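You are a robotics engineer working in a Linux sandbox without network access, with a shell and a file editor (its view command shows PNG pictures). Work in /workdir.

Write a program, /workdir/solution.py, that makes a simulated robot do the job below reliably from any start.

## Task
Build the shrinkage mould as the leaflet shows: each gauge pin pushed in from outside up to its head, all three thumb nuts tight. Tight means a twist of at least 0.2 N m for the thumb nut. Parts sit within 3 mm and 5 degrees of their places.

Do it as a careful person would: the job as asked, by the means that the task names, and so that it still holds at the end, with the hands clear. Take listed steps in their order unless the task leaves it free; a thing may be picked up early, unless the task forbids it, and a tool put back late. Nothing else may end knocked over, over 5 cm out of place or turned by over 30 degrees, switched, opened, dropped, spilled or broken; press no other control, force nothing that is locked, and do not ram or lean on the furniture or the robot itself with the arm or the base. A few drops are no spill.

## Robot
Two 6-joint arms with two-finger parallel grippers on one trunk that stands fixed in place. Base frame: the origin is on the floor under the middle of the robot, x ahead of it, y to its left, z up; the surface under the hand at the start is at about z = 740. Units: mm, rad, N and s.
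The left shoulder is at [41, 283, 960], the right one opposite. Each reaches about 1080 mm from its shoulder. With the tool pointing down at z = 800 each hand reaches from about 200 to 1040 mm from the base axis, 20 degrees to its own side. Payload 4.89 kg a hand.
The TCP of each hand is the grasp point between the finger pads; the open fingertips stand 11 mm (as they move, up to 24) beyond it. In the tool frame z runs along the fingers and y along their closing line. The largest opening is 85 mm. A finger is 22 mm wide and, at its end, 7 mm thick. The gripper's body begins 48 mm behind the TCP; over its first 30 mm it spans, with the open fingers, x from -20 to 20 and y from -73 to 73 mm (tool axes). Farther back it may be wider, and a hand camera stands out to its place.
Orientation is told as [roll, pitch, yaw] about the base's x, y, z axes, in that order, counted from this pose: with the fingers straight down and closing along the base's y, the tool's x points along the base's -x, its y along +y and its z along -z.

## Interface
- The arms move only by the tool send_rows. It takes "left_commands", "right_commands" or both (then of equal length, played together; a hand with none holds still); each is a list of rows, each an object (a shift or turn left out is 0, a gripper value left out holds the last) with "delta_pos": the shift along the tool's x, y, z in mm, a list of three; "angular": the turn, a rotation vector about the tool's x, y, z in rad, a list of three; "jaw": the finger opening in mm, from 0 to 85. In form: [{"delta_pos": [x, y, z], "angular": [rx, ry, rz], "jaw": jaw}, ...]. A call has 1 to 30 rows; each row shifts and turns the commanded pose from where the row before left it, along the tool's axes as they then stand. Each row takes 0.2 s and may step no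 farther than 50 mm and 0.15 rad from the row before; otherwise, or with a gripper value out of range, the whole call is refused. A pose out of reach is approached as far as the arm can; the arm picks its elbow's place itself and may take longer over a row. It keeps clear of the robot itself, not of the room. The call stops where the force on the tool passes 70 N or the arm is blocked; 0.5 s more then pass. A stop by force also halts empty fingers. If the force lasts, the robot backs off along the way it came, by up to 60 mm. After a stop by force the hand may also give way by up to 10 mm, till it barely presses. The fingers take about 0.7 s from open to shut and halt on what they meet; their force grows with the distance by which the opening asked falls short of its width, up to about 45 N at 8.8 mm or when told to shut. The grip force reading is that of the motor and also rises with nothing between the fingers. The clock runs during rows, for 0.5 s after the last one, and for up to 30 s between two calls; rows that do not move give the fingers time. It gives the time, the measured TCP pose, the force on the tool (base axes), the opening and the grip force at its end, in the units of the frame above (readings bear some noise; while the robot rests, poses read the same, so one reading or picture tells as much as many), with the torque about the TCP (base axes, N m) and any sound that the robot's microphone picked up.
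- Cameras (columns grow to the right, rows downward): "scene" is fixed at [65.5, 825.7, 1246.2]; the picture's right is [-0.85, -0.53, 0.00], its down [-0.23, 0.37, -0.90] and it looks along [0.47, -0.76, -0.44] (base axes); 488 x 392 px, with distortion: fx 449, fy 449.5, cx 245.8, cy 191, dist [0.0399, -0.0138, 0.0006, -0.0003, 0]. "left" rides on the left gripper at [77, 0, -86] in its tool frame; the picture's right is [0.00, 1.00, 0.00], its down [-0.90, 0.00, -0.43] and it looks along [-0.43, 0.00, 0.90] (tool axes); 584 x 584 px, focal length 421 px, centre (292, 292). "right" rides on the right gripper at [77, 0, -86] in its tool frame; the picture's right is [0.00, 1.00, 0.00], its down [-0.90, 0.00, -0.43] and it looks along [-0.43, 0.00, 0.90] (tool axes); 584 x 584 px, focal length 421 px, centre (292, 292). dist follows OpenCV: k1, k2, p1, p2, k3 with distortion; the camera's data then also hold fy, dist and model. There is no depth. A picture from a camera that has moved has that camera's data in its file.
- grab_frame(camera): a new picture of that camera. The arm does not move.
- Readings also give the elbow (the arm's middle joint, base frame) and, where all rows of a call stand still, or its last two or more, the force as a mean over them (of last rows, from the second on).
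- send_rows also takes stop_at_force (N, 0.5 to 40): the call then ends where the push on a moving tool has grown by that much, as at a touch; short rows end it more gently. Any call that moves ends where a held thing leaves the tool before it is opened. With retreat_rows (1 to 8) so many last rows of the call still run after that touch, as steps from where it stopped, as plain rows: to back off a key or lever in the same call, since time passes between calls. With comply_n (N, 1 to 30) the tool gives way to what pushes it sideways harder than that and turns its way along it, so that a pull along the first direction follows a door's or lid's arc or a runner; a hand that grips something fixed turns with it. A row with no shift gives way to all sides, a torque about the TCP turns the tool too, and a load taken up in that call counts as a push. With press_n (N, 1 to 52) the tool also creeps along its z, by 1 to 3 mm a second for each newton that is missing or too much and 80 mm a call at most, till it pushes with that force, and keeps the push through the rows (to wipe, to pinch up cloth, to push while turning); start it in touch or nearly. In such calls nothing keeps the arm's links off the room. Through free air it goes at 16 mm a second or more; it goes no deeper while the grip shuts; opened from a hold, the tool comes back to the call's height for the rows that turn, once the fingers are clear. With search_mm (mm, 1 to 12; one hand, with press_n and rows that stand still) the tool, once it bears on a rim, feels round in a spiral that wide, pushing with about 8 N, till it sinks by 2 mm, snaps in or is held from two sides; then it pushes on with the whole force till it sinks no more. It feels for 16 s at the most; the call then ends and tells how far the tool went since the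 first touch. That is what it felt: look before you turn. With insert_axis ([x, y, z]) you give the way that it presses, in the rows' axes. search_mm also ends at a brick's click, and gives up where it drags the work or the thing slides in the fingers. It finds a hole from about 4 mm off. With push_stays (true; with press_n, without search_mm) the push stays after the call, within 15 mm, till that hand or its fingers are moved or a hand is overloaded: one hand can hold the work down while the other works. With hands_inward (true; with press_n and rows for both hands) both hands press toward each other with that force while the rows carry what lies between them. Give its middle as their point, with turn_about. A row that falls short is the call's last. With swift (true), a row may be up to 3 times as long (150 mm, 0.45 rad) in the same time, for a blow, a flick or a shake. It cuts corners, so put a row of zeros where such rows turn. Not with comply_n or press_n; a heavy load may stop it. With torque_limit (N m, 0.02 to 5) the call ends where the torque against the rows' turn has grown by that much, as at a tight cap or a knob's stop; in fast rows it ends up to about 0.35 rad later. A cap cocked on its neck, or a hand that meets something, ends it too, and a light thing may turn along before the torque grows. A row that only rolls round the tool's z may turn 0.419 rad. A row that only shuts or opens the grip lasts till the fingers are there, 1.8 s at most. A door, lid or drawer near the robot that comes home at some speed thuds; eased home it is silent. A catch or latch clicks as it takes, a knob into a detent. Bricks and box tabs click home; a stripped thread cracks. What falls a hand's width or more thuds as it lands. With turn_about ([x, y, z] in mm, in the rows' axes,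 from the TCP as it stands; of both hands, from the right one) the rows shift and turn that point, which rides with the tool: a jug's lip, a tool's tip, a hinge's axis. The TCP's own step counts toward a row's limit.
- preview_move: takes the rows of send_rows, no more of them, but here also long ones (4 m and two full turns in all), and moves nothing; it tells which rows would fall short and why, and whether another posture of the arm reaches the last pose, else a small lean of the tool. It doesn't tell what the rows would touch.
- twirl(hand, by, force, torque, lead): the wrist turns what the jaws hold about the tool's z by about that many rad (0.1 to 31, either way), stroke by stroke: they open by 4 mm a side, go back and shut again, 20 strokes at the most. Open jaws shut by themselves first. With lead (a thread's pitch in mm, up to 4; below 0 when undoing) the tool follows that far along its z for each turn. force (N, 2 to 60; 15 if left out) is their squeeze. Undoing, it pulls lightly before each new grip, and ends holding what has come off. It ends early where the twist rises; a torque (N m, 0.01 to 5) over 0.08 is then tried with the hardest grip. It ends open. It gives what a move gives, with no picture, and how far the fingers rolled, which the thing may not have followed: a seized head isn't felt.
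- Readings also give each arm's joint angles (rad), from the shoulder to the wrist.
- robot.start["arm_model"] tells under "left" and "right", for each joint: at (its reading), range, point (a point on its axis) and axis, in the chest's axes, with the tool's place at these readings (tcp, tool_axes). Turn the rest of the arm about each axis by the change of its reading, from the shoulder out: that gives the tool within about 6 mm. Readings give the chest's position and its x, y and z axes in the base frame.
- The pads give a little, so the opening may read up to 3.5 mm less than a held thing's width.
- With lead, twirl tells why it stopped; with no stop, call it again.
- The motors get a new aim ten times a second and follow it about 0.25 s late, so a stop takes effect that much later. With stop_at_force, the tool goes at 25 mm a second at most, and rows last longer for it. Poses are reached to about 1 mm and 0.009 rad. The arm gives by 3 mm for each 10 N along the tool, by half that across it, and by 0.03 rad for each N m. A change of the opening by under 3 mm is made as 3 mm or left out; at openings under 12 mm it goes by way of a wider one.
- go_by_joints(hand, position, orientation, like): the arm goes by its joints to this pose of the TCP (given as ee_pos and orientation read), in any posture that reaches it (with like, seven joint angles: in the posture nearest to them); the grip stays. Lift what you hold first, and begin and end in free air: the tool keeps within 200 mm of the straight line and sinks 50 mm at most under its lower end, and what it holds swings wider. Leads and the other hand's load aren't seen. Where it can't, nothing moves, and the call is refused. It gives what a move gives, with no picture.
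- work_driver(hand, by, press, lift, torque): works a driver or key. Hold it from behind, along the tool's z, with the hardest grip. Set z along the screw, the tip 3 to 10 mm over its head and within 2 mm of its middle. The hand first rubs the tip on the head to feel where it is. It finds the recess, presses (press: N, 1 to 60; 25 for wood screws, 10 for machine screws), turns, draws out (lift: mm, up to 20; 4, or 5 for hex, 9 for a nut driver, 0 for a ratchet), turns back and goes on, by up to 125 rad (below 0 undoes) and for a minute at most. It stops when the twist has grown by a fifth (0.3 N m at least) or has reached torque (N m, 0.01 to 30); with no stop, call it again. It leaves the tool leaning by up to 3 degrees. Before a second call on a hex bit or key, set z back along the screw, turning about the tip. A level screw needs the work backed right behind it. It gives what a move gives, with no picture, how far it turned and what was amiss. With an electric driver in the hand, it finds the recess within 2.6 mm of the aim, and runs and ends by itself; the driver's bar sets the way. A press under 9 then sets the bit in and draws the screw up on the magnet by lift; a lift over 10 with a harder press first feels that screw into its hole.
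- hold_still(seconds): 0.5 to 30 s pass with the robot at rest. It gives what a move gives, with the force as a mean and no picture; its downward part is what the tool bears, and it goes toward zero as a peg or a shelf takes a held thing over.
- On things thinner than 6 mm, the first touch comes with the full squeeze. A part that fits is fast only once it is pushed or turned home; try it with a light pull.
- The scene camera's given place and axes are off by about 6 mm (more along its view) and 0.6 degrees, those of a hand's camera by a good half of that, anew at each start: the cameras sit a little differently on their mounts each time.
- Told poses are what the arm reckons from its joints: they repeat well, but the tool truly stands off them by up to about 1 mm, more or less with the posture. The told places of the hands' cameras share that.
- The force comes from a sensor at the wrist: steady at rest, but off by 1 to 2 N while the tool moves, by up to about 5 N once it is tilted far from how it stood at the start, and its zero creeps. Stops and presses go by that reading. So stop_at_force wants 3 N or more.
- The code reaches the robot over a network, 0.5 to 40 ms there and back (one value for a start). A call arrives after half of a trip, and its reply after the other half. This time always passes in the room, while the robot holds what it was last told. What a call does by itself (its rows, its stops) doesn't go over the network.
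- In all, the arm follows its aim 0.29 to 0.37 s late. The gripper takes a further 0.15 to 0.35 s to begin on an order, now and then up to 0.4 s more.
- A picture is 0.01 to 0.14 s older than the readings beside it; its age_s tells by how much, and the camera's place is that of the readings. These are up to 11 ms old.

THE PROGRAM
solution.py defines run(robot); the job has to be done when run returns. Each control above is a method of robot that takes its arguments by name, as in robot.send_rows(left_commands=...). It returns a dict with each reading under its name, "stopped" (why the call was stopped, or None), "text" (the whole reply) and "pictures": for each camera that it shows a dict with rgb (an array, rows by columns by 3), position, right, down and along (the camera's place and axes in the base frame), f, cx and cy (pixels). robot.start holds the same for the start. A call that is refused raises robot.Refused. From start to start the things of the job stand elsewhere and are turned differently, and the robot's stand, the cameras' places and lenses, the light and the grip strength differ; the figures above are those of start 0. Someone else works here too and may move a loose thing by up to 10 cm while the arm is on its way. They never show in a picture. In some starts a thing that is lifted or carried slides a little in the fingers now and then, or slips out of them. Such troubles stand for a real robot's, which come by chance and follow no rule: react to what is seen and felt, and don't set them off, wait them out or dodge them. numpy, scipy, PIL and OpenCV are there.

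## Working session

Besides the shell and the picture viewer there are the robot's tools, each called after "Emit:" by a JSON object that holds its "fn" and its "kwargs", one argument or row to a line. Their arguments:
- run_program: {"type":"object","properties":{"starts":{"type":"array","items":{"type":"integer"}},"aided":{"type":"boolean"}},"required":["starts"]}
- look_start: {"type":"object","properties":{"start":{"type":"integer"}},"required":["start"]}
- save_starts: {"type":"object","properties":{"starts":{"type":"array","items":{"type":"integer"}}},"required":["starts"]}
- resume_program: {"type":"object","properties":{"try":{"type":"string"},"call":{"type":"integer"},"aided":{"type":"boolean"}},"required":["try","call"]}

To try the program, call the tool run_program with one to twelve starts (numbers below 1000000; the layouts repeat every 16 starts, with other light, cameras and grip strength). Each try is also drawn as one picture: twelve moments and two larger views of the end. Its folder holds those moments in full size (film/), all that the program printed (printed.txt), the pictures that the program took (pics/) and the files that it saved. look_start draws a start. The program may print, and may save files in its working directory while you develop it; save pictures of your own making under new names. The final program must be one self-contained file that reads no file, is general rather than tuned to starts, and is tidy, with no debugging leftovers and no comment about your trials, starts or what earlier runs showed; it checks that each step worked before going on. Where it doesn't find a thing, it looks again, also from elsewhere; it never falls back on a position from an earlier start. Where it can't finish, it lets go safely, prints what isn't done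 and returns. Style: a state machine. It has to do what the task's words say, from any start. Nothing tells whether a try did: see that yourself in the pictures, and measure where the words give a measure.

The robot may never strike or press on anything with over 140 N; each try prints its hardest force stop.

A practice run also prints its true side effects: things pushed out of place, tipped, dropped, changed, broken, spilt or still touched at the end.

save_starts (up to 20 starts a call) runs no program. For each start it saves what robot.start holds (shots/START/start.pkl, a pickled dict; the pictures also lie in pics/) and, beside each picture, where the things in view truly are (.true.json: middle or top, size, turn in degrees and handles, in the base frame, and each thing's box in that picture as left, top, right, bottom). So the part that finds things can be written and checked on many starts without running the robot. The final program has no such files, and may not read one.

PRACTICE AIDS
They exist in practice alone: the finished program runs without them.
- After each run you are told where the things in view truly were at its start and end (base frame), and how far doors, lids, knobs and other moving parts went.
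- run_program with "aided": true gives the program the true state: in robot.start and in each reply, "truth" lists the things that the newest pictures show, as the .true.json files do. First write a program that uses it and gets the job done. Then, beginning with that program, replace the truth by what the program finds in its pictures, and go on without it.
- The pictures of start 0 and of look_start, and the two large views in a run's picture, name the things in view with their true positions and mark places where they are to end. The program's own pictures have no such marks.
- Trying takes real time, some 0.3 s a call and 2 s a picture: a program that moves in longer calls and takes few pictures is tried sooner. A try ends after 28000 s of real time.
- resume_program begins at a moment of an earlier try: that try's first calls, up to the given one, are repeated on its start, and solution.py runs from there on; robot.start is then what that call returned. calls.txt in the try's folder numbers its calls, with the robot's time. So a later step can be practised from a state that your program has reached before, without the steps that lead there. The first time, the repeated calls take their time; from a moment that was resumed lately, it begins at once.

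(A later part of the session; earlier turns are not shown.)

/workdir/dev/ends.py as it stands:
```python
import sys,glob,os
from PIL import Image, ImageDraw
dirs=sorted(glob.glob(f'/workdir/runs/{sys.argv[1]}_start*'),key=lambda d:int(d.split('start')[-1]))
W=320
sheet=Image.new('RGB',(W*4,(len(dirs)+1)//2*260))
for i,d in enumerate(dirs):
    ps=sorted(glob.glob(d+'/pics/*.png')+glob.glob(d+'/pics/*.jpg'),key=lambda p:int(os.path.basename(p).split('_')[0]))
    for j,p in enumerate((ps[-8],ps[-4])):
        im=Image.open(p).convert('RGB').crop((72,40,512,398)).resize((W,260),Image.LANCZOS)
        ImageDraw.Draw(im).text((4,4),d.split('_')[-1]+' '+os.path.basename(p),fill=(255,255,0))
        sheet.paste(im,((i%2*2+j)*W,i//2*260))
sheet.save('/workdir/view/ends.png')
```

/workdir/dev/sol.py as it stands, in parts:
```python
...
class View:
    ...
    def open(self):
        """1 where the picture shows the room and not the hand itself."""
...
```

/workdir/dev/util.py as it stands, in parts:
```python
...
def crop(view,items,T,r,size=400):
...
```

Emit:
{"fn": "run_program", "kwargs": {
  "starts": [104,105,106,107,108,109,110,111,112,113]
}}

```text
start 104: the program ran to its end; ended at 1855 s after 786 calls; force stops 0; side effects: none; picture: runs/019_start104/film.png
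truly, at the start (base frame, mm): mould base middle [563.0, 64.0, 778.0], turned -89.0 degrees; mould wall middle [574.0, -240.0, 768.0], turned -90.0 degrees; mould wall middle [620.0, -240.0, 768.0], turned -90.0 degrees; mould wall middle [666.0, -240.0, 768.0], turned -90.0 degrees; mould wall middle [776.0, -107.0, 760.0], turned -102.0 degrees; end block middle [497.0, -182.0, 760.0], turned 126.0 degrees; gauge pin middle [415.0, 556.0, 748.0], turned -69.0 degrees; end block middle [394.0, 1.0, 760.0], turned -148.0 degrees; gauge pin middle [463.0, 367.0, 748.0], turned -102.0 degrees; end block middle [501.0, -271.0, 760.0], turned -162.0 degrees; gauge pin middle [395.0, 94.0, 748.0], turned -45.0 degrees; end block middle [518.0, -330.0, 760.0], turned 81.0 degrees; gauge pin middle [444.0, -94.0, 750.0], turned 74.0 degrees; end block middle [524.0, -443.0, 760.0], turned 93.0 degrees; gauge pin middle [583.0, -100.0, 748.0], turned 68.0 degrees; end block middle [510.0, -387.0, 760.0], turned 148.0 degrees
truly, at the end (base frame, mm): mould base middle [563.0, 64.0, 778.0], turned -89.0 degrees; mould wall middle [638.0, 64.0, 776.0], turned -89.0 degrees; mould wall middle [589.0, 64.0, 776.0], turned 90.0 degrees; mould wall middle [539.0, 64.0, 776.0], turned 91.0 degrees; mould wall middle [488.0, 63.0, 776.0], turned 91.0 degrees; end block middle [565.0, -25.0, 776.0], turned 91.0 degrees; gauge pin middle [613.0, 155.0, 776.0], turned 90.0 degrees; end block middle [515.0, -25.0, 776.0], turned 91.0 degrees; gauge pin middle [513.0, 153.0, 776.0], turned 91.0 degrees; end block middle [513.0, 152.0, 776.0], turned 90.0 degrees; gauge pin middle [563.0, 154.0, 776.0], turned 90.0 degrees; end block middle [614.0, -24.0, 776.0], turned 90.0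 degrees; gauge pin middle [565.0, -27.0, 776.0], turned -89.0 degrees; end block middle [613.0, 153.0, 776.0], turned 91.0 degrees; gauge pin middle [614.0, -26.0, 776.0], turned -91.0 degrees; end block middle [563.0, 152.0, 776.0], turned 91.0 degrees
carry: the block slipped out of the fingers
carry: the pin slipped out of the fingers
carry: the nut has slid in the fingers
The mould is built.

start 105: the program ran to its end; ended at 1871 s after 801 calls; force stops 0; side effects: none; picture: runs/019_start105/film.png
truly, at the start (base frame, mm): mould base middle [719.0, 46.0, 778.0], turned 95.0 degrees; mould wall middle [609.0, -305.0, 768.0], turned -91.0 degrees; mould wall middle [654.0, -306.0, 768.0], turned -91.0 degrees; mould wall middle [748.0, -248.0, 768.0], turned 89.0 degrees; mould wall middle [813.0, -318.0, 760.0], turned 102.0 degrees; end block middle [559.0, -452.0, 760.0], turned 172.0 degrees; gauge pin middle [479.0, 121.0, 748.0], turned 4.0 degrees; end block middle [509.0, -133.0, 760.0], turned -37.0 degrees; gauge pin middle [438.0, 301.0, 750.0], turned 142.0 degrees; end block middle [517.0, -563.0, 760.0], turned -18.0 degrees; gauge pin middle [438.0, 160.0, 748.0], turned -7.0 degrees; end block middle [524.0, -53.0, 760.0], turned 158.0 degrees; gauge pin middle [506.0, 56.0, 748.0], turned 57.0 degrees; end block middle [593.0, -510.0, 760.0], turned -101.0 degrees; gauge pin middle [676.0, -130.0, 748.0], turned 39.0 degrees; end block middle [733.0, -481.0, 760.0], turned 149.0 degrees
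truly, at the end (base frame, mm): mould base middle [719.0, 46.0, 778.0], turned 95.0 degrees; mould wall middle [794.0, 53.0, 776.0], turned -85.0 degrees; mould wall middle [745.0, 48.0, 776.0], turned -85.0 degrees; mould wall middle [695.0, 43.0, 776.0], turned 95.0 degrees; mould wall middle [645.0, 39.0, 776.0], turned 95.0 degrees; end block middle [712.0, 134.0, 776.0], turned 95.0 degrees; gauge pin middle [662.0, 131.0, 776.0], turned 95.0 degrees; end block middle [678.0, -47.0, 776.0], turned -85.0 degrees; gauge pin middle [778.0, -40.0, 776.0], turned -85.0 degrees; end block middle [762.0, 138.0, 776.0], turned -85.0 degrees; gauge pin middle [711.0, 136.0, 776.0], turned 95.0 degrees; end block middle [728.0, -43.0, 776.0], turned 95.0 degrees; gauge pin middle [728.0, -45.0, 776.0], turned -85.0 degrees; end block middle [662.0, 129.0, 776.0], turned -85.0 degrees; gauge pin middle [678.0, -49.0, 776.0], turned -85.0 degrees; end block middle [778.0, -38.0, 776.0], turned 95.0 degrees
carry: the nut has slid in the fingers
The mould is built.

start 106: the program ran to its end; ended at 1872 s after 801 calls; force stops 0; side effects: none; picture: runs/019_start106/film.png
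truly, at the start (base frame, mm): mould base middle [638.0, -79.0, 778.0], turned -3.0 degrees; mould wall middle [641.0, -354.0, 768.0], turned 87.0 degrees; mould wall middle [670.0, -390.0, 768.0], turned -90.0 degrees; mould wall middle [725.0, -361.0, 768.0], turned -98.0 degrees; mould wall middle [877.0, -434.0, 760.0], turned -74.0 degrees; end block middle [556.0, -250.0, 760.0], turned 33.0 degrees; gauge pin middle [427.0, 132.0, 748.0], turned 88.0 degrees; end block middle [793.0, -147.0, 760.0], turned 17.0 degrees; gauge pin middle [664.0, 336.0, 748.0], turned -112.0 degrees; end block middle [451.0, -80.0, 760.0], turned 115.0 degrees; gauge pin middle [525.0, 410.0, 748.0], turned 17.0 degrees; end block middle [556.0, -512.0, 760.0], turned -62.0 degrees; gauge pin middle [488.0, -303.0, 756.0], turned 150.0 degrees; end block middle [711.0, -579.0, 760.0], turned -129.0 degrees; gauge pin middle [554.0, -420.0, 748.0], turned 170.0 degrees; end block middle [489.0, -552.0, 760.0], turned 96.0 degrees
truly, at the end (base frame, mm): mould base middle [638.0, -79.0, 778.0], turned -3.0 degrees; mould wall middle [642.0, -5.0, 776.0], turned -3.0 degrees; mould wall middle [639.0, -55.0, 776.0], turned -3.0 degrees; mould wall middle [634.0, -155.0, 776.0], turned 177.0 degrees; mould wall middle [637.0, -105.0, 776.0], turned 177.0 degrees; gauge pin middle [728.0, -84.0, 776.0], turned -3.0 degrees; end block middle [724.0, -133.0, 776.0], turned -3.0 degrees; gauge pin middle [730.0, -34.0, 776.0], turned -2.0 degrees; end block middle [726.0, -84.0, 776.0], turned -3.0 degrees; end block middle [729.0, -34.0, 776.0], turned 177.0 degrees; gauge pin middle [725.0, -134.0, 776.0], turned -3.0 degrees; filling frame middle [637.0, -79.0, 810.0],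 turned -3.0 degrees; thumb nut middle [643.0, 31.0, 820.0], turned -17.0 degrees; pin rest middle [457.0, -346.0, 749.0], turned -93.0 degrees
The mould is built.

start 107: the program ran to its end; ended at 1692 s after 749 calls; force stops 0; side effects: none; picture: runs/019_start107/film.png
truly, at the start (base frame, mm): mould base middle [592.0, 67.0, 778.0], turned 87.0 degrees; mould wall middle [624.0, -240.0, 768.0], turned -90.0 degrees; mould wall middle [670.0, -240.0, 768.0], turned -90.0 degrees; mould wall middle [716.0, -240.0, 768.0], turned -90.0 degrees; mould wall middle [820.0, -77.0, 760.0], turned -94.0 degrees; end block middle [536.0, -180.0, 760.0], turned -66.0 degrees; gauge pin middle [435.0, 164.0, 748.0], turned 93.0 degrees; end block middle [534.0, -116.0, 760.0], turned -142.0 degrees; gauge pin middle [450.0, 255.0, 756.0], turned 61.0 degrees; end block middle [556.0, -379.0, 760.0], turned 135.0 degrees; gauge pin middle [424.0, 467.0, 748.0], turned 51.0 degrees; end block middle [457.0, -465.0, 760.0], turned 170.0 degrees; gauge pin middle [559.0, -253.0, 748.0], turned -11.0 degrees; end block middle [640.0, -423.0, 760.0], turned 135.0 degrees; gauge pin middle [433.0, -53.0, 748.0], turned 81.0 degrees; end block middle [691.0, -412.0, 760.0], turned -160.0 degrees
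truly, at the end (base frame, mm): mould base middle [592.0, 67.0, 778.0], turned 87.0 degrees; mould wall middle [668.0, 63.0, 776.0], turned -93.0 degrees; mould wall middle [618.0, 66.0, 776.0], turned -93.0 degrees; mould wall middle [568.0, 68.0, 776.0], turned -93.0 degrees; mould wall middle [518.0, 70.0, 776.0], turned -93.0 degrees; gauge pin middle [597.0, 157.0, 776.0], turned 87.0 degrees; gauge pin middle [547.0, 160.0, 776.0], turned 87.0 degrees; gauge pin middle [647.0, 155.0, 776.0], turned 87.0 degrees; end block middle [547.0, 158.0, 776.0], turned -93.0 degrees; end block middle [647.0, 153.0, 776.0], turned -93.0 degrees; end block middle [596.0, 156.0, 776.0], turned -93.0 degrees; filling frame middle [593.0, 67.0, 810.0], turned 87.0 degrees; thumb nut middle [482.0, 72.0, 820.0], turned -41.0 degrees; thumb nut middle [699.0, 2.0, 820.0], turned 89.0 degrees; thumb nut middle [705.0, 122.0, 820.0], turned 73.0 degrees; pin rest middle [470.0, 350.0, 749.0], turned -90.0 degrees
carry: the nut slipped out of the fingers
The mould is built.

start 108: the program ran to its end; ended at 1855 s after 790 calls; force stops 0; side effects: none; picture: runs/019_start108/film.png
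truly, at the start (base frame, mm): mould base middle [725.0, -50.0, 778.0], turned -90.0 degrees; mould wall middle [683.0, -461.0, 745.0], turned -89.0 degrees; mould wall middle [721.0, -195.0, 760.0], turned -178.0 degrees; mould wall middle [938.0, -334.0, 760.0], turned 85.0 degrees; mould wall middle [862.0, -340.0, 768.0], turned -90.0 degrees; end block middle [549.0, -31.0, 760.0], turned -101.0 degrees; gauge pin middle [761.0, 470.0, 748.0], turned 82.0 degrees; end block middle [626.0, -565.0, 760.0], turned 101.0 degrees; gauge pin middle [743.0, 374.0, 748.0], turned -102.0 degrees; end block middle [842.0, -493.0, 760.0], turned 44.0 degrees; gauge pin middle [533.0, 127.0, 756.0], turned 81.0 degrees; end block middle [631.0, -391.0, 760.0], turned -68.0 degrees; gauge pin middle [562.0, -150.0, 748.0], turned -92.0 degrees; end block middle [548.0, -577.0, 760.0], turned -70.0 degrees; gauge pin middle [613.0, -329.0, 748.0], turned 115.0 degrees; end block middle [551.0, -527.0, 760.0], turned -128.0 degrees
truly, at the end (base frame, mm): mould base middle [725.0, -50.0, 778.0], turned -90.0 degrees; mould wall middle [801.0, -50.0, 776.0], turned -90.0 degrees; mould wall middle [650.0, -50.0, 776.0], turned 90.0 degrees; mould wall middle [700.0, -50.0, 776.0], turned -90.0 degrees; mould wall middle [751.0, -50.0, 776.0], turned 90.0 degrees; end block middle [676.0, 38.0, 776.0], turned -90.0 degrees; end block middle [725.0, -139.0, 776.0], turned 90.0 degrees; gauge pin middle [726.0, 40.0, 776.0], turned 91.0 degrees; end block middle [775.0, -139.0, 776.0], turned 90.0 degrees; gauge pin middle [676.0, 40.0, 776.0], turned 90.0 degrees; end block middle [675.0, -139.0, 776.0], turned -90.0 degrees; gauge pin middle [675.0, -141.0, 776.0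], turned -90.0 degrees; end block middle [776.0, 39.0, 776.0], turned -90.0 degrees; gauge pin middle [775.0, -141.0, 776.0], turned -90.0 degrees; end block middle [726.0, 39.0, 776.0], turned -89.0 degrees; gauge pin middle [725.0, -141.0, 776.0], turned -90.0 degrees
The mould is built.

start 109: the program ran to its end; ended at 1578 s after 697 calls; force stops 0; side effects: none; picture: runs/019_start109/film.png
truly, at the start (base frame, mm): mould base middle [675.0, -100.0, 778.0], turned -90.0 degrees; mould wall middle [674.0, -390.0, 768.0], turned -90.0 degrees; mould wall middle [903.0, -420.0, 760.0], turned -60.0 degrees; mould wall middle [766.0, -390.0, 768.0], turned -90.0 degrees; mould wall middle [812.0, -390.0, 768.0], turned -90.0 degrees; end block middle [757.0, -248.0, 760.0], turned -73.0 degrees; gauge pin middle [592.0, 49.0, 748.0], turned -8.0 degrees; end block middle [547.0, -527.0, 760.0], turned -55.0 degrees; gauge pin middle [629.0, 408.0, 748.0], turned 18.0 degrees; end block middle [723.0, -525.0, 760.0], turned -99.0 degrees; gauge pin middle [521.0, 40.0, 748.0], turned 177.0 degrees; end block middle [612.0, -460.0, 760.0], turned -64.0 degrees; gauge pin middle [471.0, -183.0, 748.0], turned -54.0 degrees; end block middle [599.0, -594.0, 760.0], turned -42.0 degrees; gauge pin middle [546.0, -364.0, 756.0], turned -116.0 degrees; end block middle [741.0, -588.0, 760.0], turned -61.0 degrees
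truly, at the end (base frame, mm): mould base middle [675.0, -100.0, 778.0], turned -90.0 degrees; mould wall middle [750.0, -101.0, 776.0], turned 90.0 degrees; mould wall middle [650.0, -100.0, 776.0], turned 90.0 degrees; mould wall middle [700.0, -100.0, 776.0], turned 90.0 degrees; mould wall middle [600.0, -100.0, 776.0], turned 90.0 degrees; end block middle [725.0, -189.0, 776.0], turned -90.0 degrees; gauge pin middle [675.0, -10.0, 776.0], turned 90.0 degrees; end block middle [626.0, -11.0, 776.0], turned -90.0 degrees; gauge pin middle [725.0, -10.0, 776.0], turned 90.0 degrees; end block middle [675.0, -189.0, 776.0], turned -90.0 degrees; gauge pin middle [626.0, -9.0, 776.0], turned 89.0 degrees; end block middle [626.0, -189.0, 776.0], turned -90.0 degrees; gauge pin middle [626.0, -191.0, 776.0], turned -90.0 degrees; end block middle [675.0, -11.0, 776.0], turned -90.0 degrees; gauge pin middle [674.0, -191.0, 776.0], turned -90.0 degrees; end block middle [725.0, -11.0, 776.0], turned -90.0 degrees
The mould is built.

start 110: the program ran to its end; ended at 1918 s after 857 calls; force stops 0; side effects: none; picture: runs/019_start110/film.png
truly, at the start (base frame, mm): mould base middle [790.0, 113.0, 778.0], turned 94.0 degrees; mould wall middle [722.0, -229.0, 768.0], turned -94.0 degrees; mould wall middle [768.0, -232.0, 768.0], turned -94.0 degrees; mould wall middle [813.0, -235.0, 768.0], turned -94.0 degrees; mould wall middle [852.0, -358.0, 767.0], turned 87.0 degrees; end block middle [647.0, -333.0, 760.0], turned 155.0 degrees; gauge pin middle [526.0, 389.0, 748.0], turned 89.0 degrees; end block middle [656.0, -63.0, 760.0], turned -42.0 degrees; gauge pin middle [588.0, 450.0, 756.0], turned 41.0 degrees; end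 block middle [1008.0, -181.0, 760.0], turned 131.0 degrees; gauge pin middle [524.0, 455.0, 750.0], turned 17.0 degrees; end block middle [661.0, -446.0, 760.0], turned -87.0 degrees; gauge pin middle [598.0, 9.0, 748.0], turned -83.0 degrees; end block middle [629.0, -244.0, 760.0], turned -9.0 degrees; gauge pin middle [644.0, -398.0, 748.0], turned -161.0 degrees; end block middle [788.0, -380.0, 760.0], turned -45.0 degrees
truly, at the end (base frame, mm): mould base middle [790.0, 113.0, 778.0], turned 94.0 degrees; mould wall middle [765.0, 111.0, 776.0], turned -86.0 degrees; mould wall middle [815.0, 115.0, 776.0], turned 94.0 degrees; mould wall middle [865.0, 118.0, 776.0], turned -86.0 degrees; mould wall middle [715.0, 108.0, 776.0], turned 94.0 degrees; end block middle [734.0, 198.0, 776.0], turned 94.0 degrees; gauge pin middle [834.0, 206.0, 776.0], turned 94.0 degrees; end block middle [745.0, 21.0, 776.0], turned -86.0 degrees; gauge pin middle [734.0, 199.0, 776.0], turned 94.0 degrees; end block middle [834.0, 204.0, 776.0], turned 94.0 degrees; gauge pin middle [785.0, 203.0, 776.0], turned 94.0 degrees; end block middle [784.0, 201.0, 776.0], turned -86.0 degrees; end block middle [796.0, 24.0, 776.0], turned -86.0 degrees; end block middle [845.0, 27.0, 776.0], turned -86.0 degrees; gauge pin middle [745.0, 19.0, 776.0], turned -86.0 degrees; filling frame middle [790.0, 112.0, 810.0], turned 94.0 degrees
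carry: the nut slipped out of the fingers
The mould is built.

start 111: the program ran to its end; ended at 1800 s after 777 calls; force stops 0; side effects: none; picture: runs/019_start111/film.png
truly, at the start (base frame, mm): mould base middle [643.0, -51.0, 778.0], turned -90.0 degrees; mould wall middle [567.0, -335.0, 760.0], turned -95.0 degrees; mould wall middle [657.0, -388.0, 768.0], turned -95.0 degrees; mould wall middle [737.0, -330.0, 768.0], turned -94.0 degrees; mould wall middle [767.0, -302.0, 768.0], turned -94.0 degrees; end block middle [807.0, -147.0, 760.0], turned 81.0 degrees; gauge pin middle [644.0, 435.0, 748.0], turned -93.0 degrees; end block middle [457.0, -31.0, 760.0], turned 137.0 degrees; gauge pin middle [510.0, 215.0, 748.0], turned 101.0 degrees; end block middle [579.0, -204.0, 760.0], turned -94.0 degrees; gauge pin middle [436.0, 174.0, 750.0], turned -172.0 degrees; end block middle [835.0, -365.0, 760.0], turned -1.0 degrees; gauge pin middle [449.0, -217.0, 748.0], turned -120.0 degrees; end block middle [537.0, -564.0, 760.0], turned -119.0 degrees; gauge pin middle [756.0, -500.0, 748.0], turned 67.0 degrees; end block middle [473.0, -578.0, 760.0], turned -43.0 degrees
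truly, at the end (base frame, mm): mould base middle [643.0, -51.0, 778.0], turned -90.0 degrees; mould wall middle [568.0, -52.0, 776.0], turned 90.0 degrees; mould wall middle [618.0, -51.0, 776.0], turned 90.0 degrees; mould wall middle [718.0, -51.0, 776.0], turned -90.0 degrees; mould wall middle [668.0, -51.0, 776.0], turned 90.0 degrees; end block middle [693.0, -140.0, 776.0], turned 90.0 degrees; end block middle [593.0, -140.0, 776.0], turned -90.0 degrees; end block middle [644.0, -140.0, 776.0], turned -90.0 degrees; gauge pin middle [593.0, -142.0, 776.0], turned -90.0 degrees; end block middle [643.0, 37.0, 776.0], turned -90.0 degrees; gauge pin middle [693.0, -142.0, 776.0], turned -90.0 degrees; end block middle [693.0, 38.0, 776.0], turned -90.0 degrees; gauge pin middle [644.0, -142.0, 776.0], turned -90.0 degrees; filling frame middle [643.0, -51.0, 810.0], turned -90.0 degrees; thumb nut middle [533.0, -111.0, 820.0], turned 143.0 degrees; thumb nut middle [533.0, 9.0, 820.0], turned -23.0 degrees
The mould is built.

start 112: the program ran to its end; ended at 1842 s after 785 calls; force stops 0; side effects: none; picture: runs/019_start112/film.png
truly, at the start (base frame, mm): mould base middle [507.0, -3.0, 778.0], turned -172.0 degrees; mould wall middle [576.0, -309.0, 768.0], turned -94.0 degrees; mould wall middle [847.0, -343.0, 760.0], turned -29.0 degrees; mould wall middle [660.0, -308.0, 768.0], turned -88.0 degrees; mould wall middle [698.0, -301.0, 768.0], turned -94.0 degrees; end block middle [482.0, -211.0, 760.0], turned 148.0 degrees; gauge pin middle [805.0, 371.0, 748.0], turned -152.0 degrees; end block middle [688.0, 69.0, 760.0], turned -166.0 degrees; gauge pin middle [539.0, 380.0, 748.0], turned -115.0 degrees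; end block middle [388.0, -506.0, 760.0], turned -177.0 degrees; gauge pin middle [504.0, 472.0, 748.0], turned 7.0 degrees; end block middle [569.0, -443.0, 760.0], turned 10.0 degrees; gauge pin middle [366.0, -195.0, 748.0], turned 69.0 degrees; end block middle [651.0, -486.0, 760.0], turned 72.0 degrees; gauge pin middle [444.0, -416.0, 761.0], turned 0.0 degrees; end block middle [465.0, -459.0, 760.0], turned 112.0 degrees
truly, at the end (base frame, mm): mould base middle [507.0, -3.0, 778.0], turned -172.0 degrees; mould wall middle [511.0, -28.0, 776.0], turned -172.0 degrees; mould wall middle [504.0, 22.0, 776.0], turned -172.0 degrees; mould wall middle [518.0, -77.0, 776.0], turned -172.0 degrees; mould wall middle [496.0, 71.0, 776.0], turned -172.0 degrees; end block middle [427.0, -65.0, 776.0], turned 8.0 degrees; gauge pin middle [596.0, 10.0, 776.0], turned 8.0 degrees; end block middle [587.0, 59.0, 776.0], turned 8.0 degrees; end block middle [412.0, 33.0, 776.0], turned 8.0 degrees; gauge pin middle [589.0, 59.0, 776.0], turned 8.0 degrees; end block middle [602.0, -40.0, 776.0], turned -172.0 degrees; gauge pin middle [425.0, -65.0, 776.0], turned -172.0 degrees; end block middle [595.0, 10.0, 776.0], turned -172.0 degrees; gauge pin middle [411.0, 33.0, 776.0], turned -172.0 degrees; end block middle [419.0, -16.0, 776.0], turned 8.0 degrees; gauge pin middle [418.0, -16.0, 776.0], turned -172.0 degrees
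pick: the fingers did not shut on the pin
The mould is built.

start 113: the program ran to its end; ended at 1932 s after 850 calls; force stops 0; side effects: none; picture: runs/019_start113/film.png
truly, at the start (base frame, mm): mould base middle [745.0, -34.0, 778.0], turned 92.0 degrees; mould wall middle [674.0, -290.0, 768.0], turned -90.0 degrees; mould wall middle [720.0, -290.0, 768.0], turned -90.0 degrees; mould wall middle [766.0, -290.0, 768.0], turned -90.0 degrees; mould wall middle [812.0, -290.0, 768.0], turned -90.0 degrees; end block middle [869.0, -286.0, 760.0], turned 26.0 degrees; gauge pin middle [591.0, 436.0, 748.0], turned -22.0 degrees; end block middle [571.0, 34.0, 760.0], turned 132.0 degrees; gauge pin middle [461.0, 243.0, 748.0], turned -99.0 degrees; end block middle [564.0, -546.0, 760.0], turned -95.0 degrees; gauge pin middle [519.0, 143.0, 748.0], turned 134.0 degrees; end block middle [604.0, -317.0, 760.0], turned 29.0 degrees; gauge pin middle [603.0, -398.0, 748.0], turned -157.0 degrees; end block middle [713.0, -482.0, 760.0], turned -105.0 degrees; gauge pin middle [533.0, -82.0, 748.0], turned 68.0 degrees; end block middle [696.0, -434.0, 760.0], turned 96.0 degrees
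truly, at the end (base frame, mm): mould base middle [745.0, -34.0, 778.0], turned 92.0 degrees; mould wall middle [771.0, -33.0, 776.0], turned -88.0 degrees; mould wall middle [671.0, -37.0, 776.0], turned -88.0 degrees; mould wall middle [721.0, -35.0, 776.0], turned -88.0 degrees; mould wall middle [821.0, -32.0, 776.0], turned -88.0 degrees; end block middle [799.0, -121.0, 776.0], turned -88.0 degrees; gauge pin middle [799.0, -122.0, 776.0], turned -88.0 degrees; end block middle [699.0, -124.0, 776.0], turned 92.0 degrees; gauge pin middle [749.0, -124.0, 776.0], turned -88.0 degrees; end block middle [749.0, -123.0, 776.0], turned 92.0 degrees; gauge pin middle [699.0, -126.0, 776.0], turned -88.0 degrees; filling frame middle [746.0, -34.0, 810.0], turned 92.0 degrees; thumb nut middle [857.0, -90.0, 820.0], turned 136.0 degrees; thumb nut middle [853.0, 30.0, 820.0], turned 20.0 degrees; thumb nut middle [635.0, -38.0, 820.0], turned 69.0 degrees
carry: the pin slipped out of the fingers
carry: the nut has slid in the fingers
carry: the nut has slid in the fingers
The mould is built.
```

```bash
cd /workdir && cp solution.py final_019.py && python3 dev/ends.py 019 && ls runs/019_start104
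```

```text
calls.txt
film
film.png
pics
printed.txt
solution.py
```

View /workdir/view/ends.png

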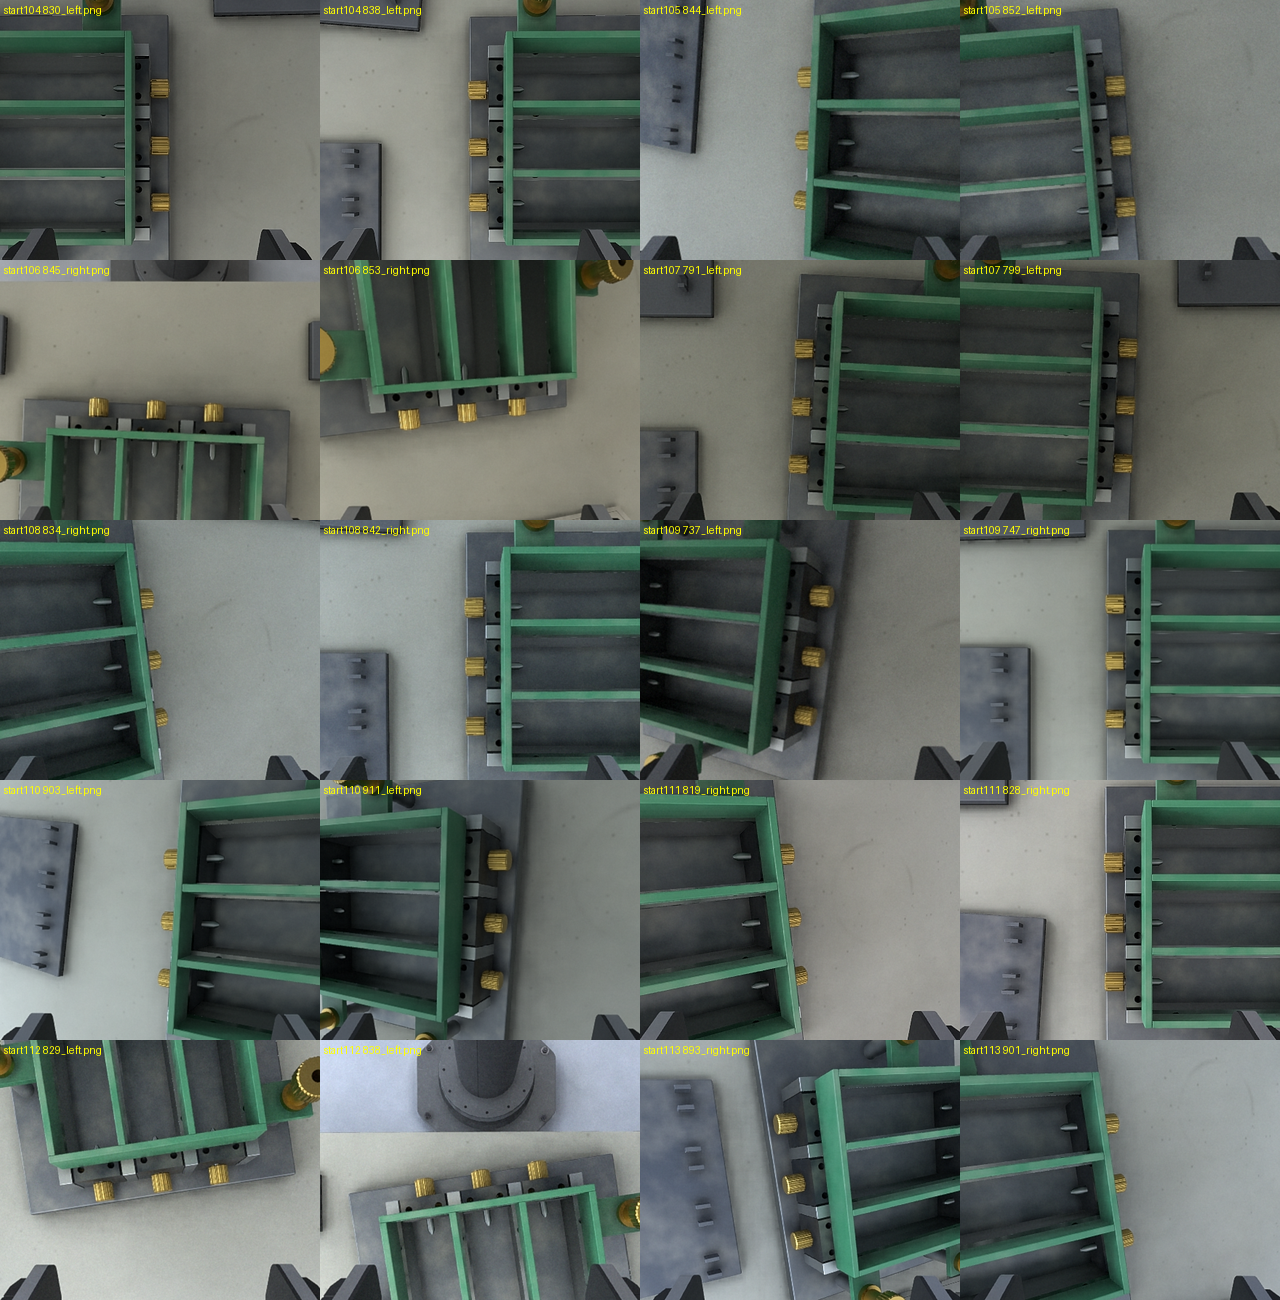

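```bash
cd /workdir && tail -30 runs/019_start104/calls.txt | cut -c1-260; ls runs/019_start104/film; grep -n "NUT_PROOFS\s*[,=]\|NUT_BEARS" src/*.py | head; grep -n "def turn_nut" -A32 src/60_arms.py
```

```text
757 1782.1 s send_rows
758 1783.6 s send_rows
759 1785.4 s send_rows
760 1786.9 s send_rows
761 1788.8 s send_rows
762 1790.3 s send_rows
763 1797.7 s send_rows
764 1799.1 s send_rows
765 1800.2 s send_rows
766 1800.2 s grab_frame
767 1807.1 s send_rows
768 1808.8 s send_rows
769 1808.8 s grab_frame
770 1811.5 s send_rows
771 1811.5 s grab_frame
772 1815.8 s send_rows
773 1815.8 s grab_frame
774 1821.0 s send_rows
775 1821.0 s grab_frame
776 1825.1 s send_rows
777 1825.1 s grab_frame
778 1827.8 s send_rows
779 1827.8 s grab_frame
780 1831.8 s send_rows
781 1831.8 s grab_frame
782 1836.7 s send_rows
783 1836.7 s grab_frame
784 1851.5 s send_rows
785 1853.5 s send_rows
786 1854.6 s send_rows
00_0s.png
01_41s.png
02_101s.png
03_194s.png
04_305s.png
05_424s.png
06_655s.png
07_906s.png
08_1126s.png
09_1318s.png
10_1628s.png
11_1855s.png
src/40_parts.py:65:NUT_WIDTH, NUT_PITCH, NUT_BEARS = 26.2, 1.25, 0.1
src/40_parts.py:66:NUT_PROOFS = ((1, 0.32), (6, 0.45), (1, 0.27), (1, 0.24), (2, 0.23), (3, 0.23))  # degrees a row, and N m to reach
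src/80_job.py:418:            if hand.turn_nut(stroke, NUT_WIDTH - 5, NUT_BEARS):
193:    def turn_nut(self, poses, opening, twist):
194-        """One stroke through the poses, which ends open. Tells whether the nut stood up to this twist, in N m."""
195-        free = self.moment[2]
196-        self.set_jaw(opening)
197-        self.gripping = True
198-        if abs(self.width - NUT_WIDTH) > 3:
199-            raise Trouble("the fingers did not shut on the nut's head")
200-        f0, m0 = self.force, self.moment[2]  #DBG
201-        stopped = self.follow(poses[1:], torque_limit=twist + float(np.clip(free - self.moment[2], 0, 0.15)))
202-        if not stopped:
203-            self.aim = poses[-1]
204-        dbg('   stroke %d %.2f' % (len(poses), twist), bool(stopped), f0, self.force, '%.2f %.2f %.2f' % (free, m0, self.moment[2]), self.grasp)  #DBG
205-        self.release(RELEASE_SLACK)
206-        return "torque" in (stopped or "")
207-
208-    def picture(self):
209-        return self.robot.grab_frame(camera=self.side)["pictures"][self.side]
210-
211-    def look(self):
212-        """A new view. Its camera's place tells the tool's pose more finely than the readings do."""
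213-        view = View(self.picture(), self.camera, self.width)
214-        self.bias += 0.4 * (view.tool - self.pose)[:3, 3]
215-        self.aim = self.pose = view.tool
216-        return view
217-
218-    def outline(self, jaw=None):
219-        """Points on the hand and on what it holds, in the tool's frame."""
220-        points = gripper_skin(round(max(self.width, jaw or 0)))
221-        return points if self.load is None else np.vstack([points, carry(self.load.T, self.load.shape.skin)])
```

View /workdir/runs/019_start104/film.png

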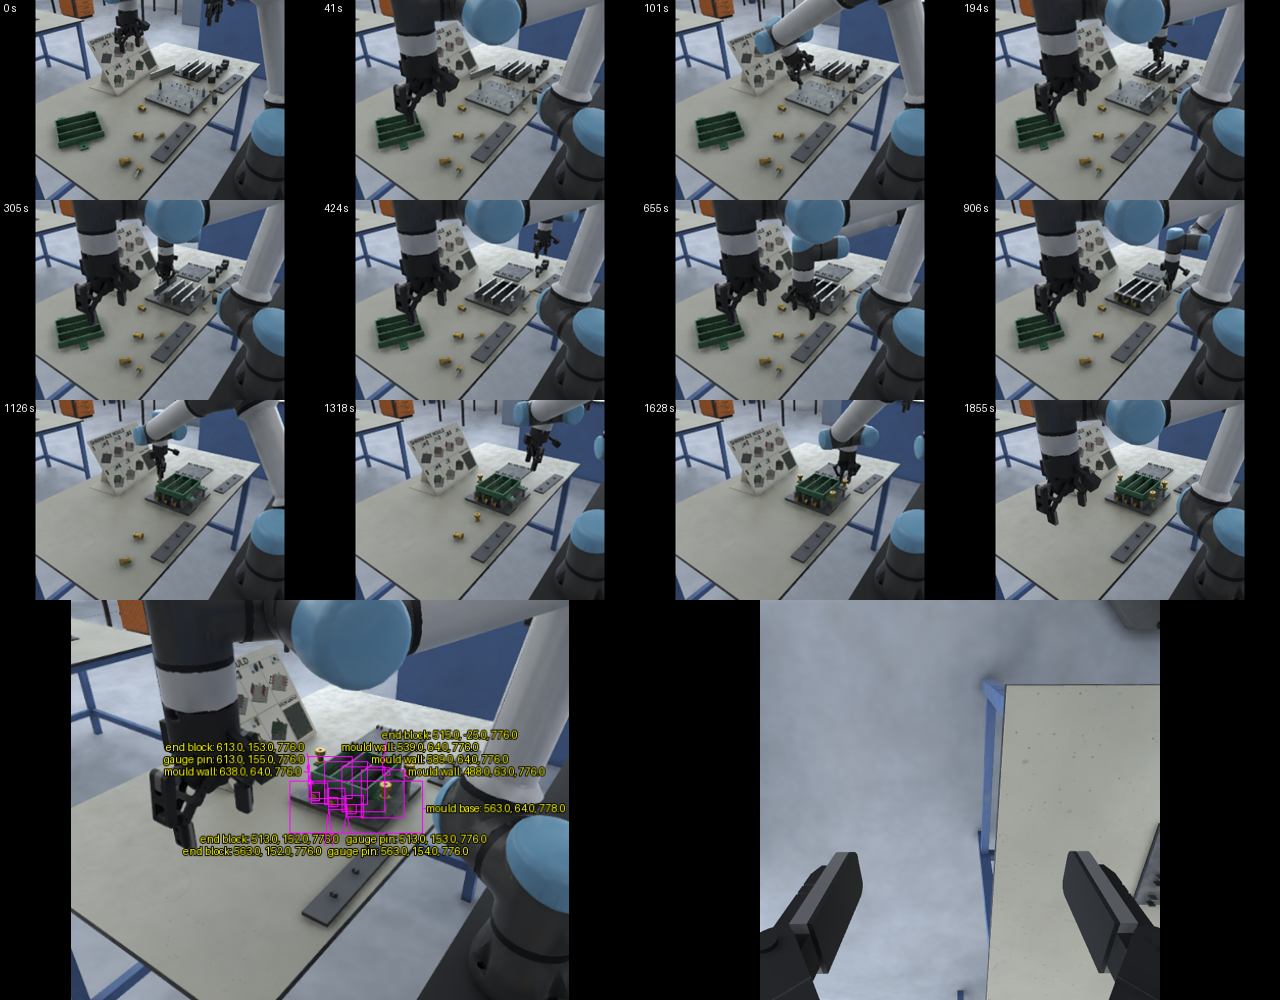

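```bash
cd /workdir && python3 - <<'E'
import glob,os
from PIL import Image, ImageDraw
import numpy as np, cv2
runs=sorted(glob.glob('runs/019_start*'))
W=420;H=336
out=Image.new('RGB',(W*4,H*3))
for i,r in enumerate(runs):
    f=sorted(glob.glob(r+'/film/*.png'))[-1]
    im=Image.open(f).convert('RGB'); a=np.array(im).astype(int)
    g=(a[...,1]>a[...,0]+15)&(a[...,1]>a[...,2]+8)
    n,lab,st,c=cv2.connectedComponentsWithStats(cv2.dilate(g.astype(np.uint8),np.ones((5,5))))
    k=1+np.argmax(st[1:,4]); x,y=c[k]
    s=im.size[0]/488
    im=im.crop((int(x-80*s),int(y-55*s),int(x+80*s),int(y+73*s))).resize((W,H),Image.LANCZOS)
    ImageDraw.Draw(im).text((4,4),os.path.basename(r),fill='yellow')
    out.paste(im,((i%4)*W,(i//4)*H))
out.save('view/last.png')
E
```

```text
(no output)
```

View /workdir/view/last.png

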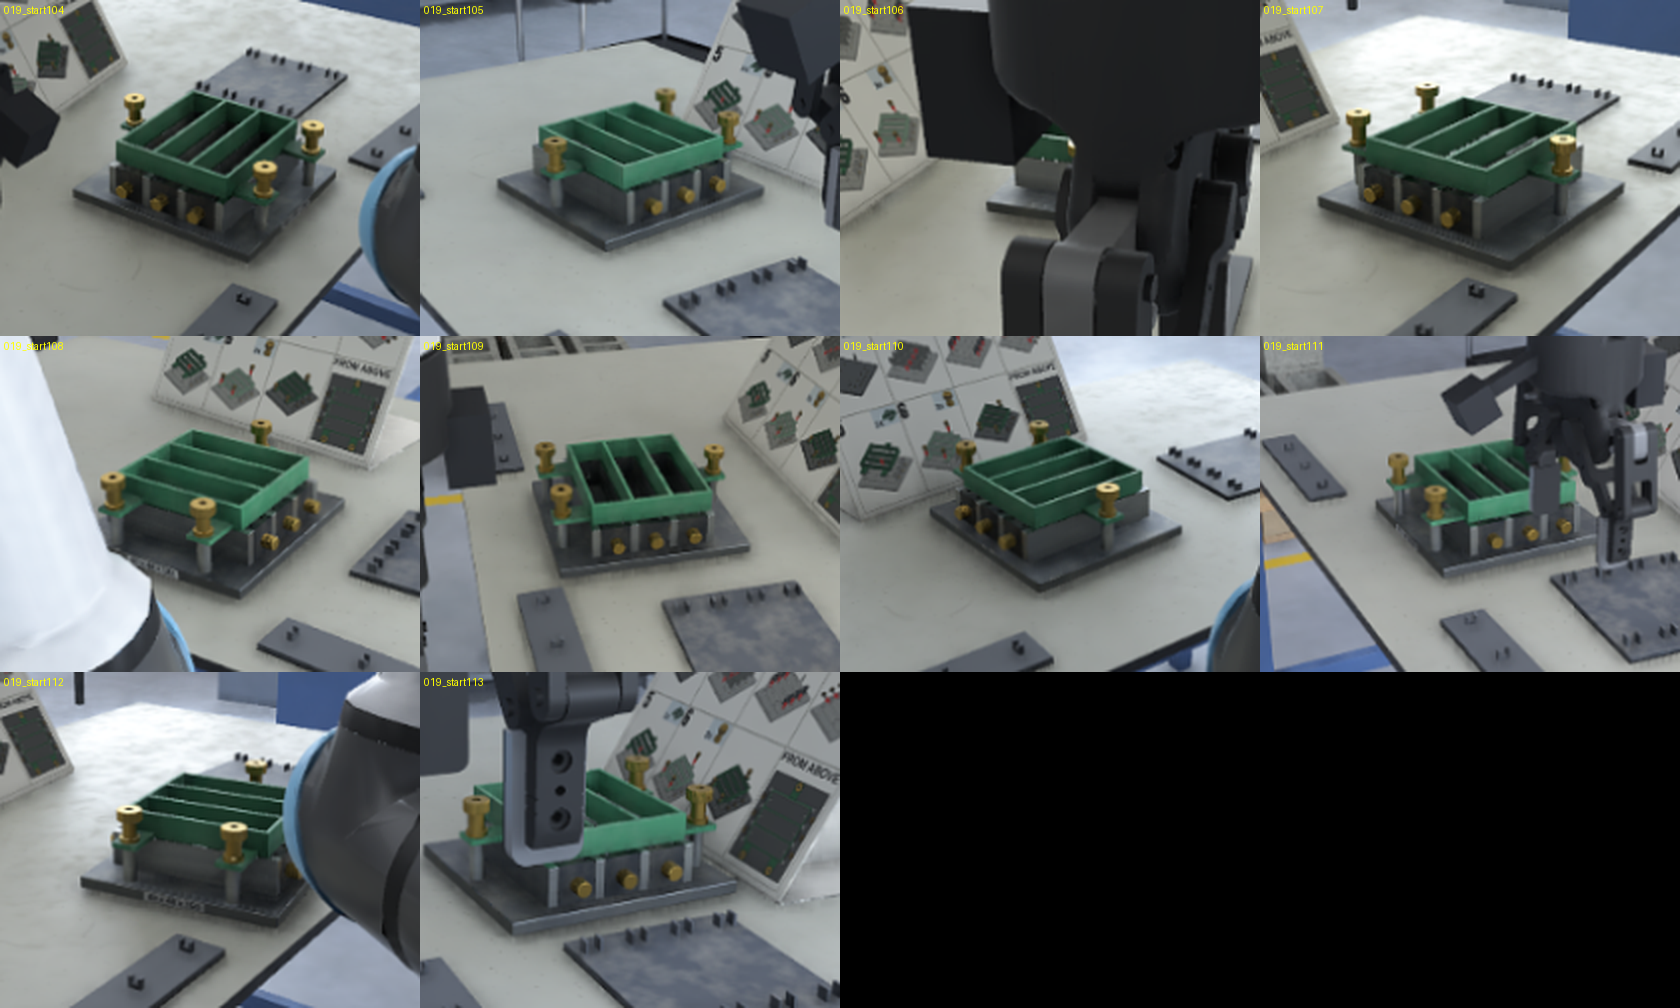

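```bash
cd /workdir && python3 - <<'E'
import glob,os
from PIL import Image, ImageDraw
W=330
out=Image.new('RGB',(W*5,W*4))
for j,r in enumerate(['runs/019_start106','runs/019_start111']):
    fs=sorted(glob.glob(r+'/pics/*.png'),key=lambda f:int(os.path.basename(f).split('_')[0]))
    fs=[f for f in fs if 'scene' not in f][-10:]
    for i,f in enumerate(fs):
        im=Image.open(f).convert('RGB').resize((W,W),Image.LANCZOS)
        ImageDraw.Draw(im).text((4,4),r[-3:]+' '+os.path.basename(f),fill='yellow')
        out.paste(im,((i%5)*W,(2*j+i//5)*W))
out.save('view/last.png')
E
```

```text
(no output)
```

View /workdir/view/last.png

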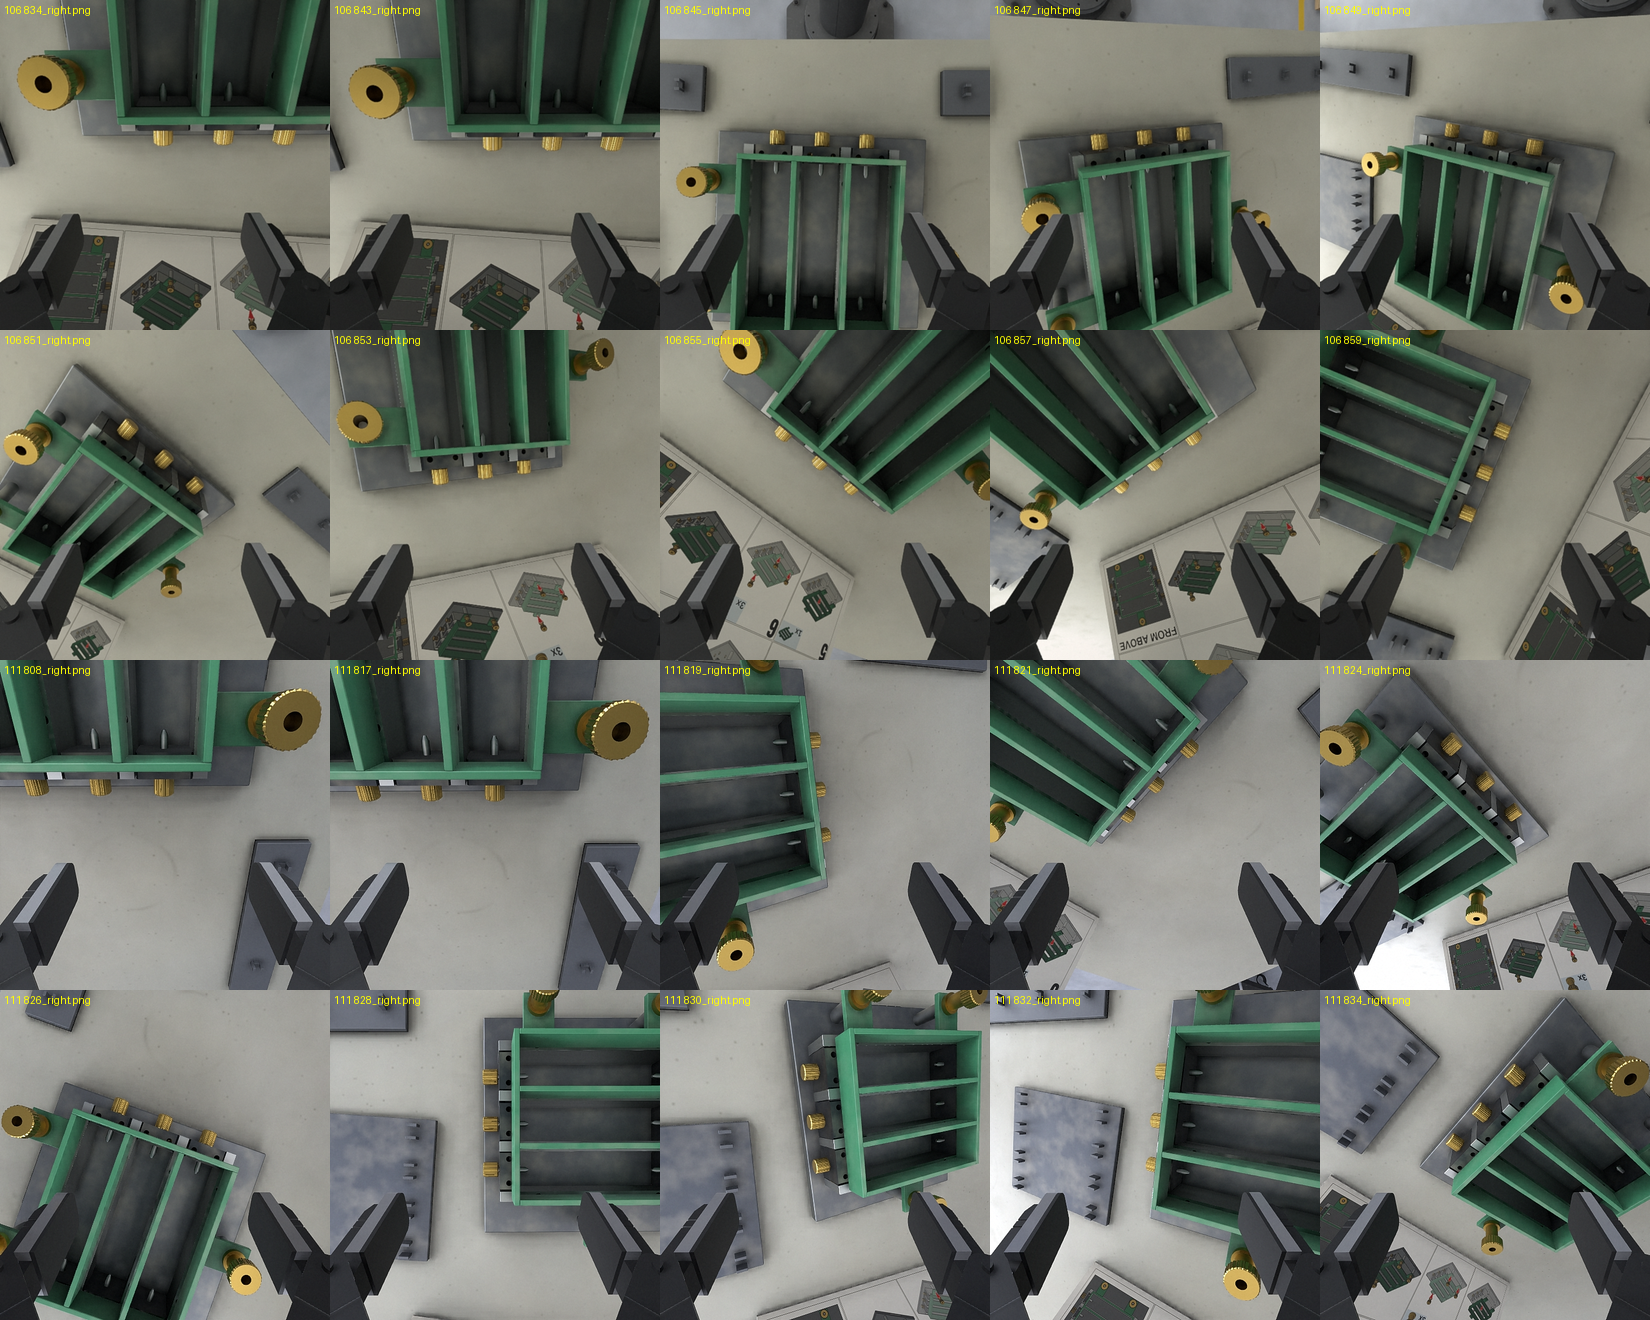

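```bash
cd /workdir && cat src/80_job.py | grep -v '#DBG$' | sed -n 420,640p
```

```text
        if not self.bench.is_right_in(seen, slot):
            views = self.views_of(self.nearest_hand(T[:3, 3]), T[:3, 3], 3, (220, 280, 340))
            seen = self.bench.seen_at_slot(slot, views)
        return seen

    def check(self):
        """Sees whether the part that was just let go sits in its slot."""
        _, hand, thing, _, goal = self.move
        if hand.width < 10:
            hand.set_jaw(OPEN)
        view = hand.look()
        if not self.bench.is_right_in(self.seen_at(goal.slot, [view]), goal.slot):
            self.trouble_spot = goal.T[:3, 3]
            raise Trouble(f"the {thing.kind} is not seen in its place")
        self.bench.fit(goal.slot)
        self.setbacks, self.blocked, self.bench.failed = 0, [], []
        return self.choose

    # ----- after a trouble

    def recover(self):
        """Gets the hands clear. A part that is still held is put down, to be taken afresh."""
        for hand in self.hands:
            hand.confirm_load()
        hand = self.other(self.busy) if self.other(self.busy).load else self.busy
        if hand.load is None:
            self.let_go(hand)
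            return self.survey if self.bench.spots is None else self.search
        hand.move([self.hover(hand, shifted(hand.aim, UP))], 15)
        move = Planner(self.bench).onward(self.hands, hand, self.move.grip, slots=False)
        if move is None:
            hand.set_down_here()
            return self.recover
        self.move = move
        return self.carry

    def search(self):
        """Looks round the place of a trouble, and over the whole bench if a part is still missing."""
        spot = np.r_[self.trouble_spot[:2], BENCH + 10]
        views = self.views_of(self.nearest_hand(spot), spot, 4, (330, 280, 400))
        area = (spot[:2, None] + (-SEARCH_REACH, SEARCH_REACH)).ravel()
        self.bench.take_stock(views, area)
        return self.survey if self.bench.missing_kinds() else self.choose

    # ----- the end

    def review(self):
        """Looks at all pins and nuts once more. One that is out of its place is taken up again."""
        self.reviews, views = self.reviews + 1, []
        for place in carry(self.bench.base, [(x, 0, WALL_TOP) for x in (-105, 105)]):
            views += self.views_of(self.nearest_hand(place), place, 4, (240, 300, 360))
        self.bench.place_base(views)
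        for slot in [slot for slot in self.bench.fitted if slot[0] in ROUND]:
            T = self.bench.slot_pose(slot)
            seen = self.seen_at(slot, facing(views, T))
            if seen is None:
                del self.bench.fitted[slot]
                self.trouble_spot = T[:3, 3]
            elif -carry(inverse(T), seen.place)[0] > (1.2 if slot[0] == "pin" and self.reviews == 1 else PLAY[slot[0]]):
                self.bench.unfit(slot, seen.T)
        if self.bench.next_kind() is None or self.reviews >= MOST_REVIEWS:
            return self.finish
        return self.choose if self.trouble_spot is None else self.search

    def finish(self):
        """Lets go of what is held, takes the hands clear, and tells what isn't done."""
        for hand in self.hands:
            try:
                if hand.load:
                    hand.set_down_here()
                    self.let_go(hand)
                self.park(hand)
            except self.failures as trouble:
                print(f"finish: {trouble}")
        undone = [f"{len(self.bench.free_slots(kind))} x {kind}" for kind in SLOTS if self.bench.free_slots(kind)]
        print("Not done: " + ", ".join(undone) if undone else "The mould is built.")
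        return None


def run(robot):
    Job(robot).run()
```

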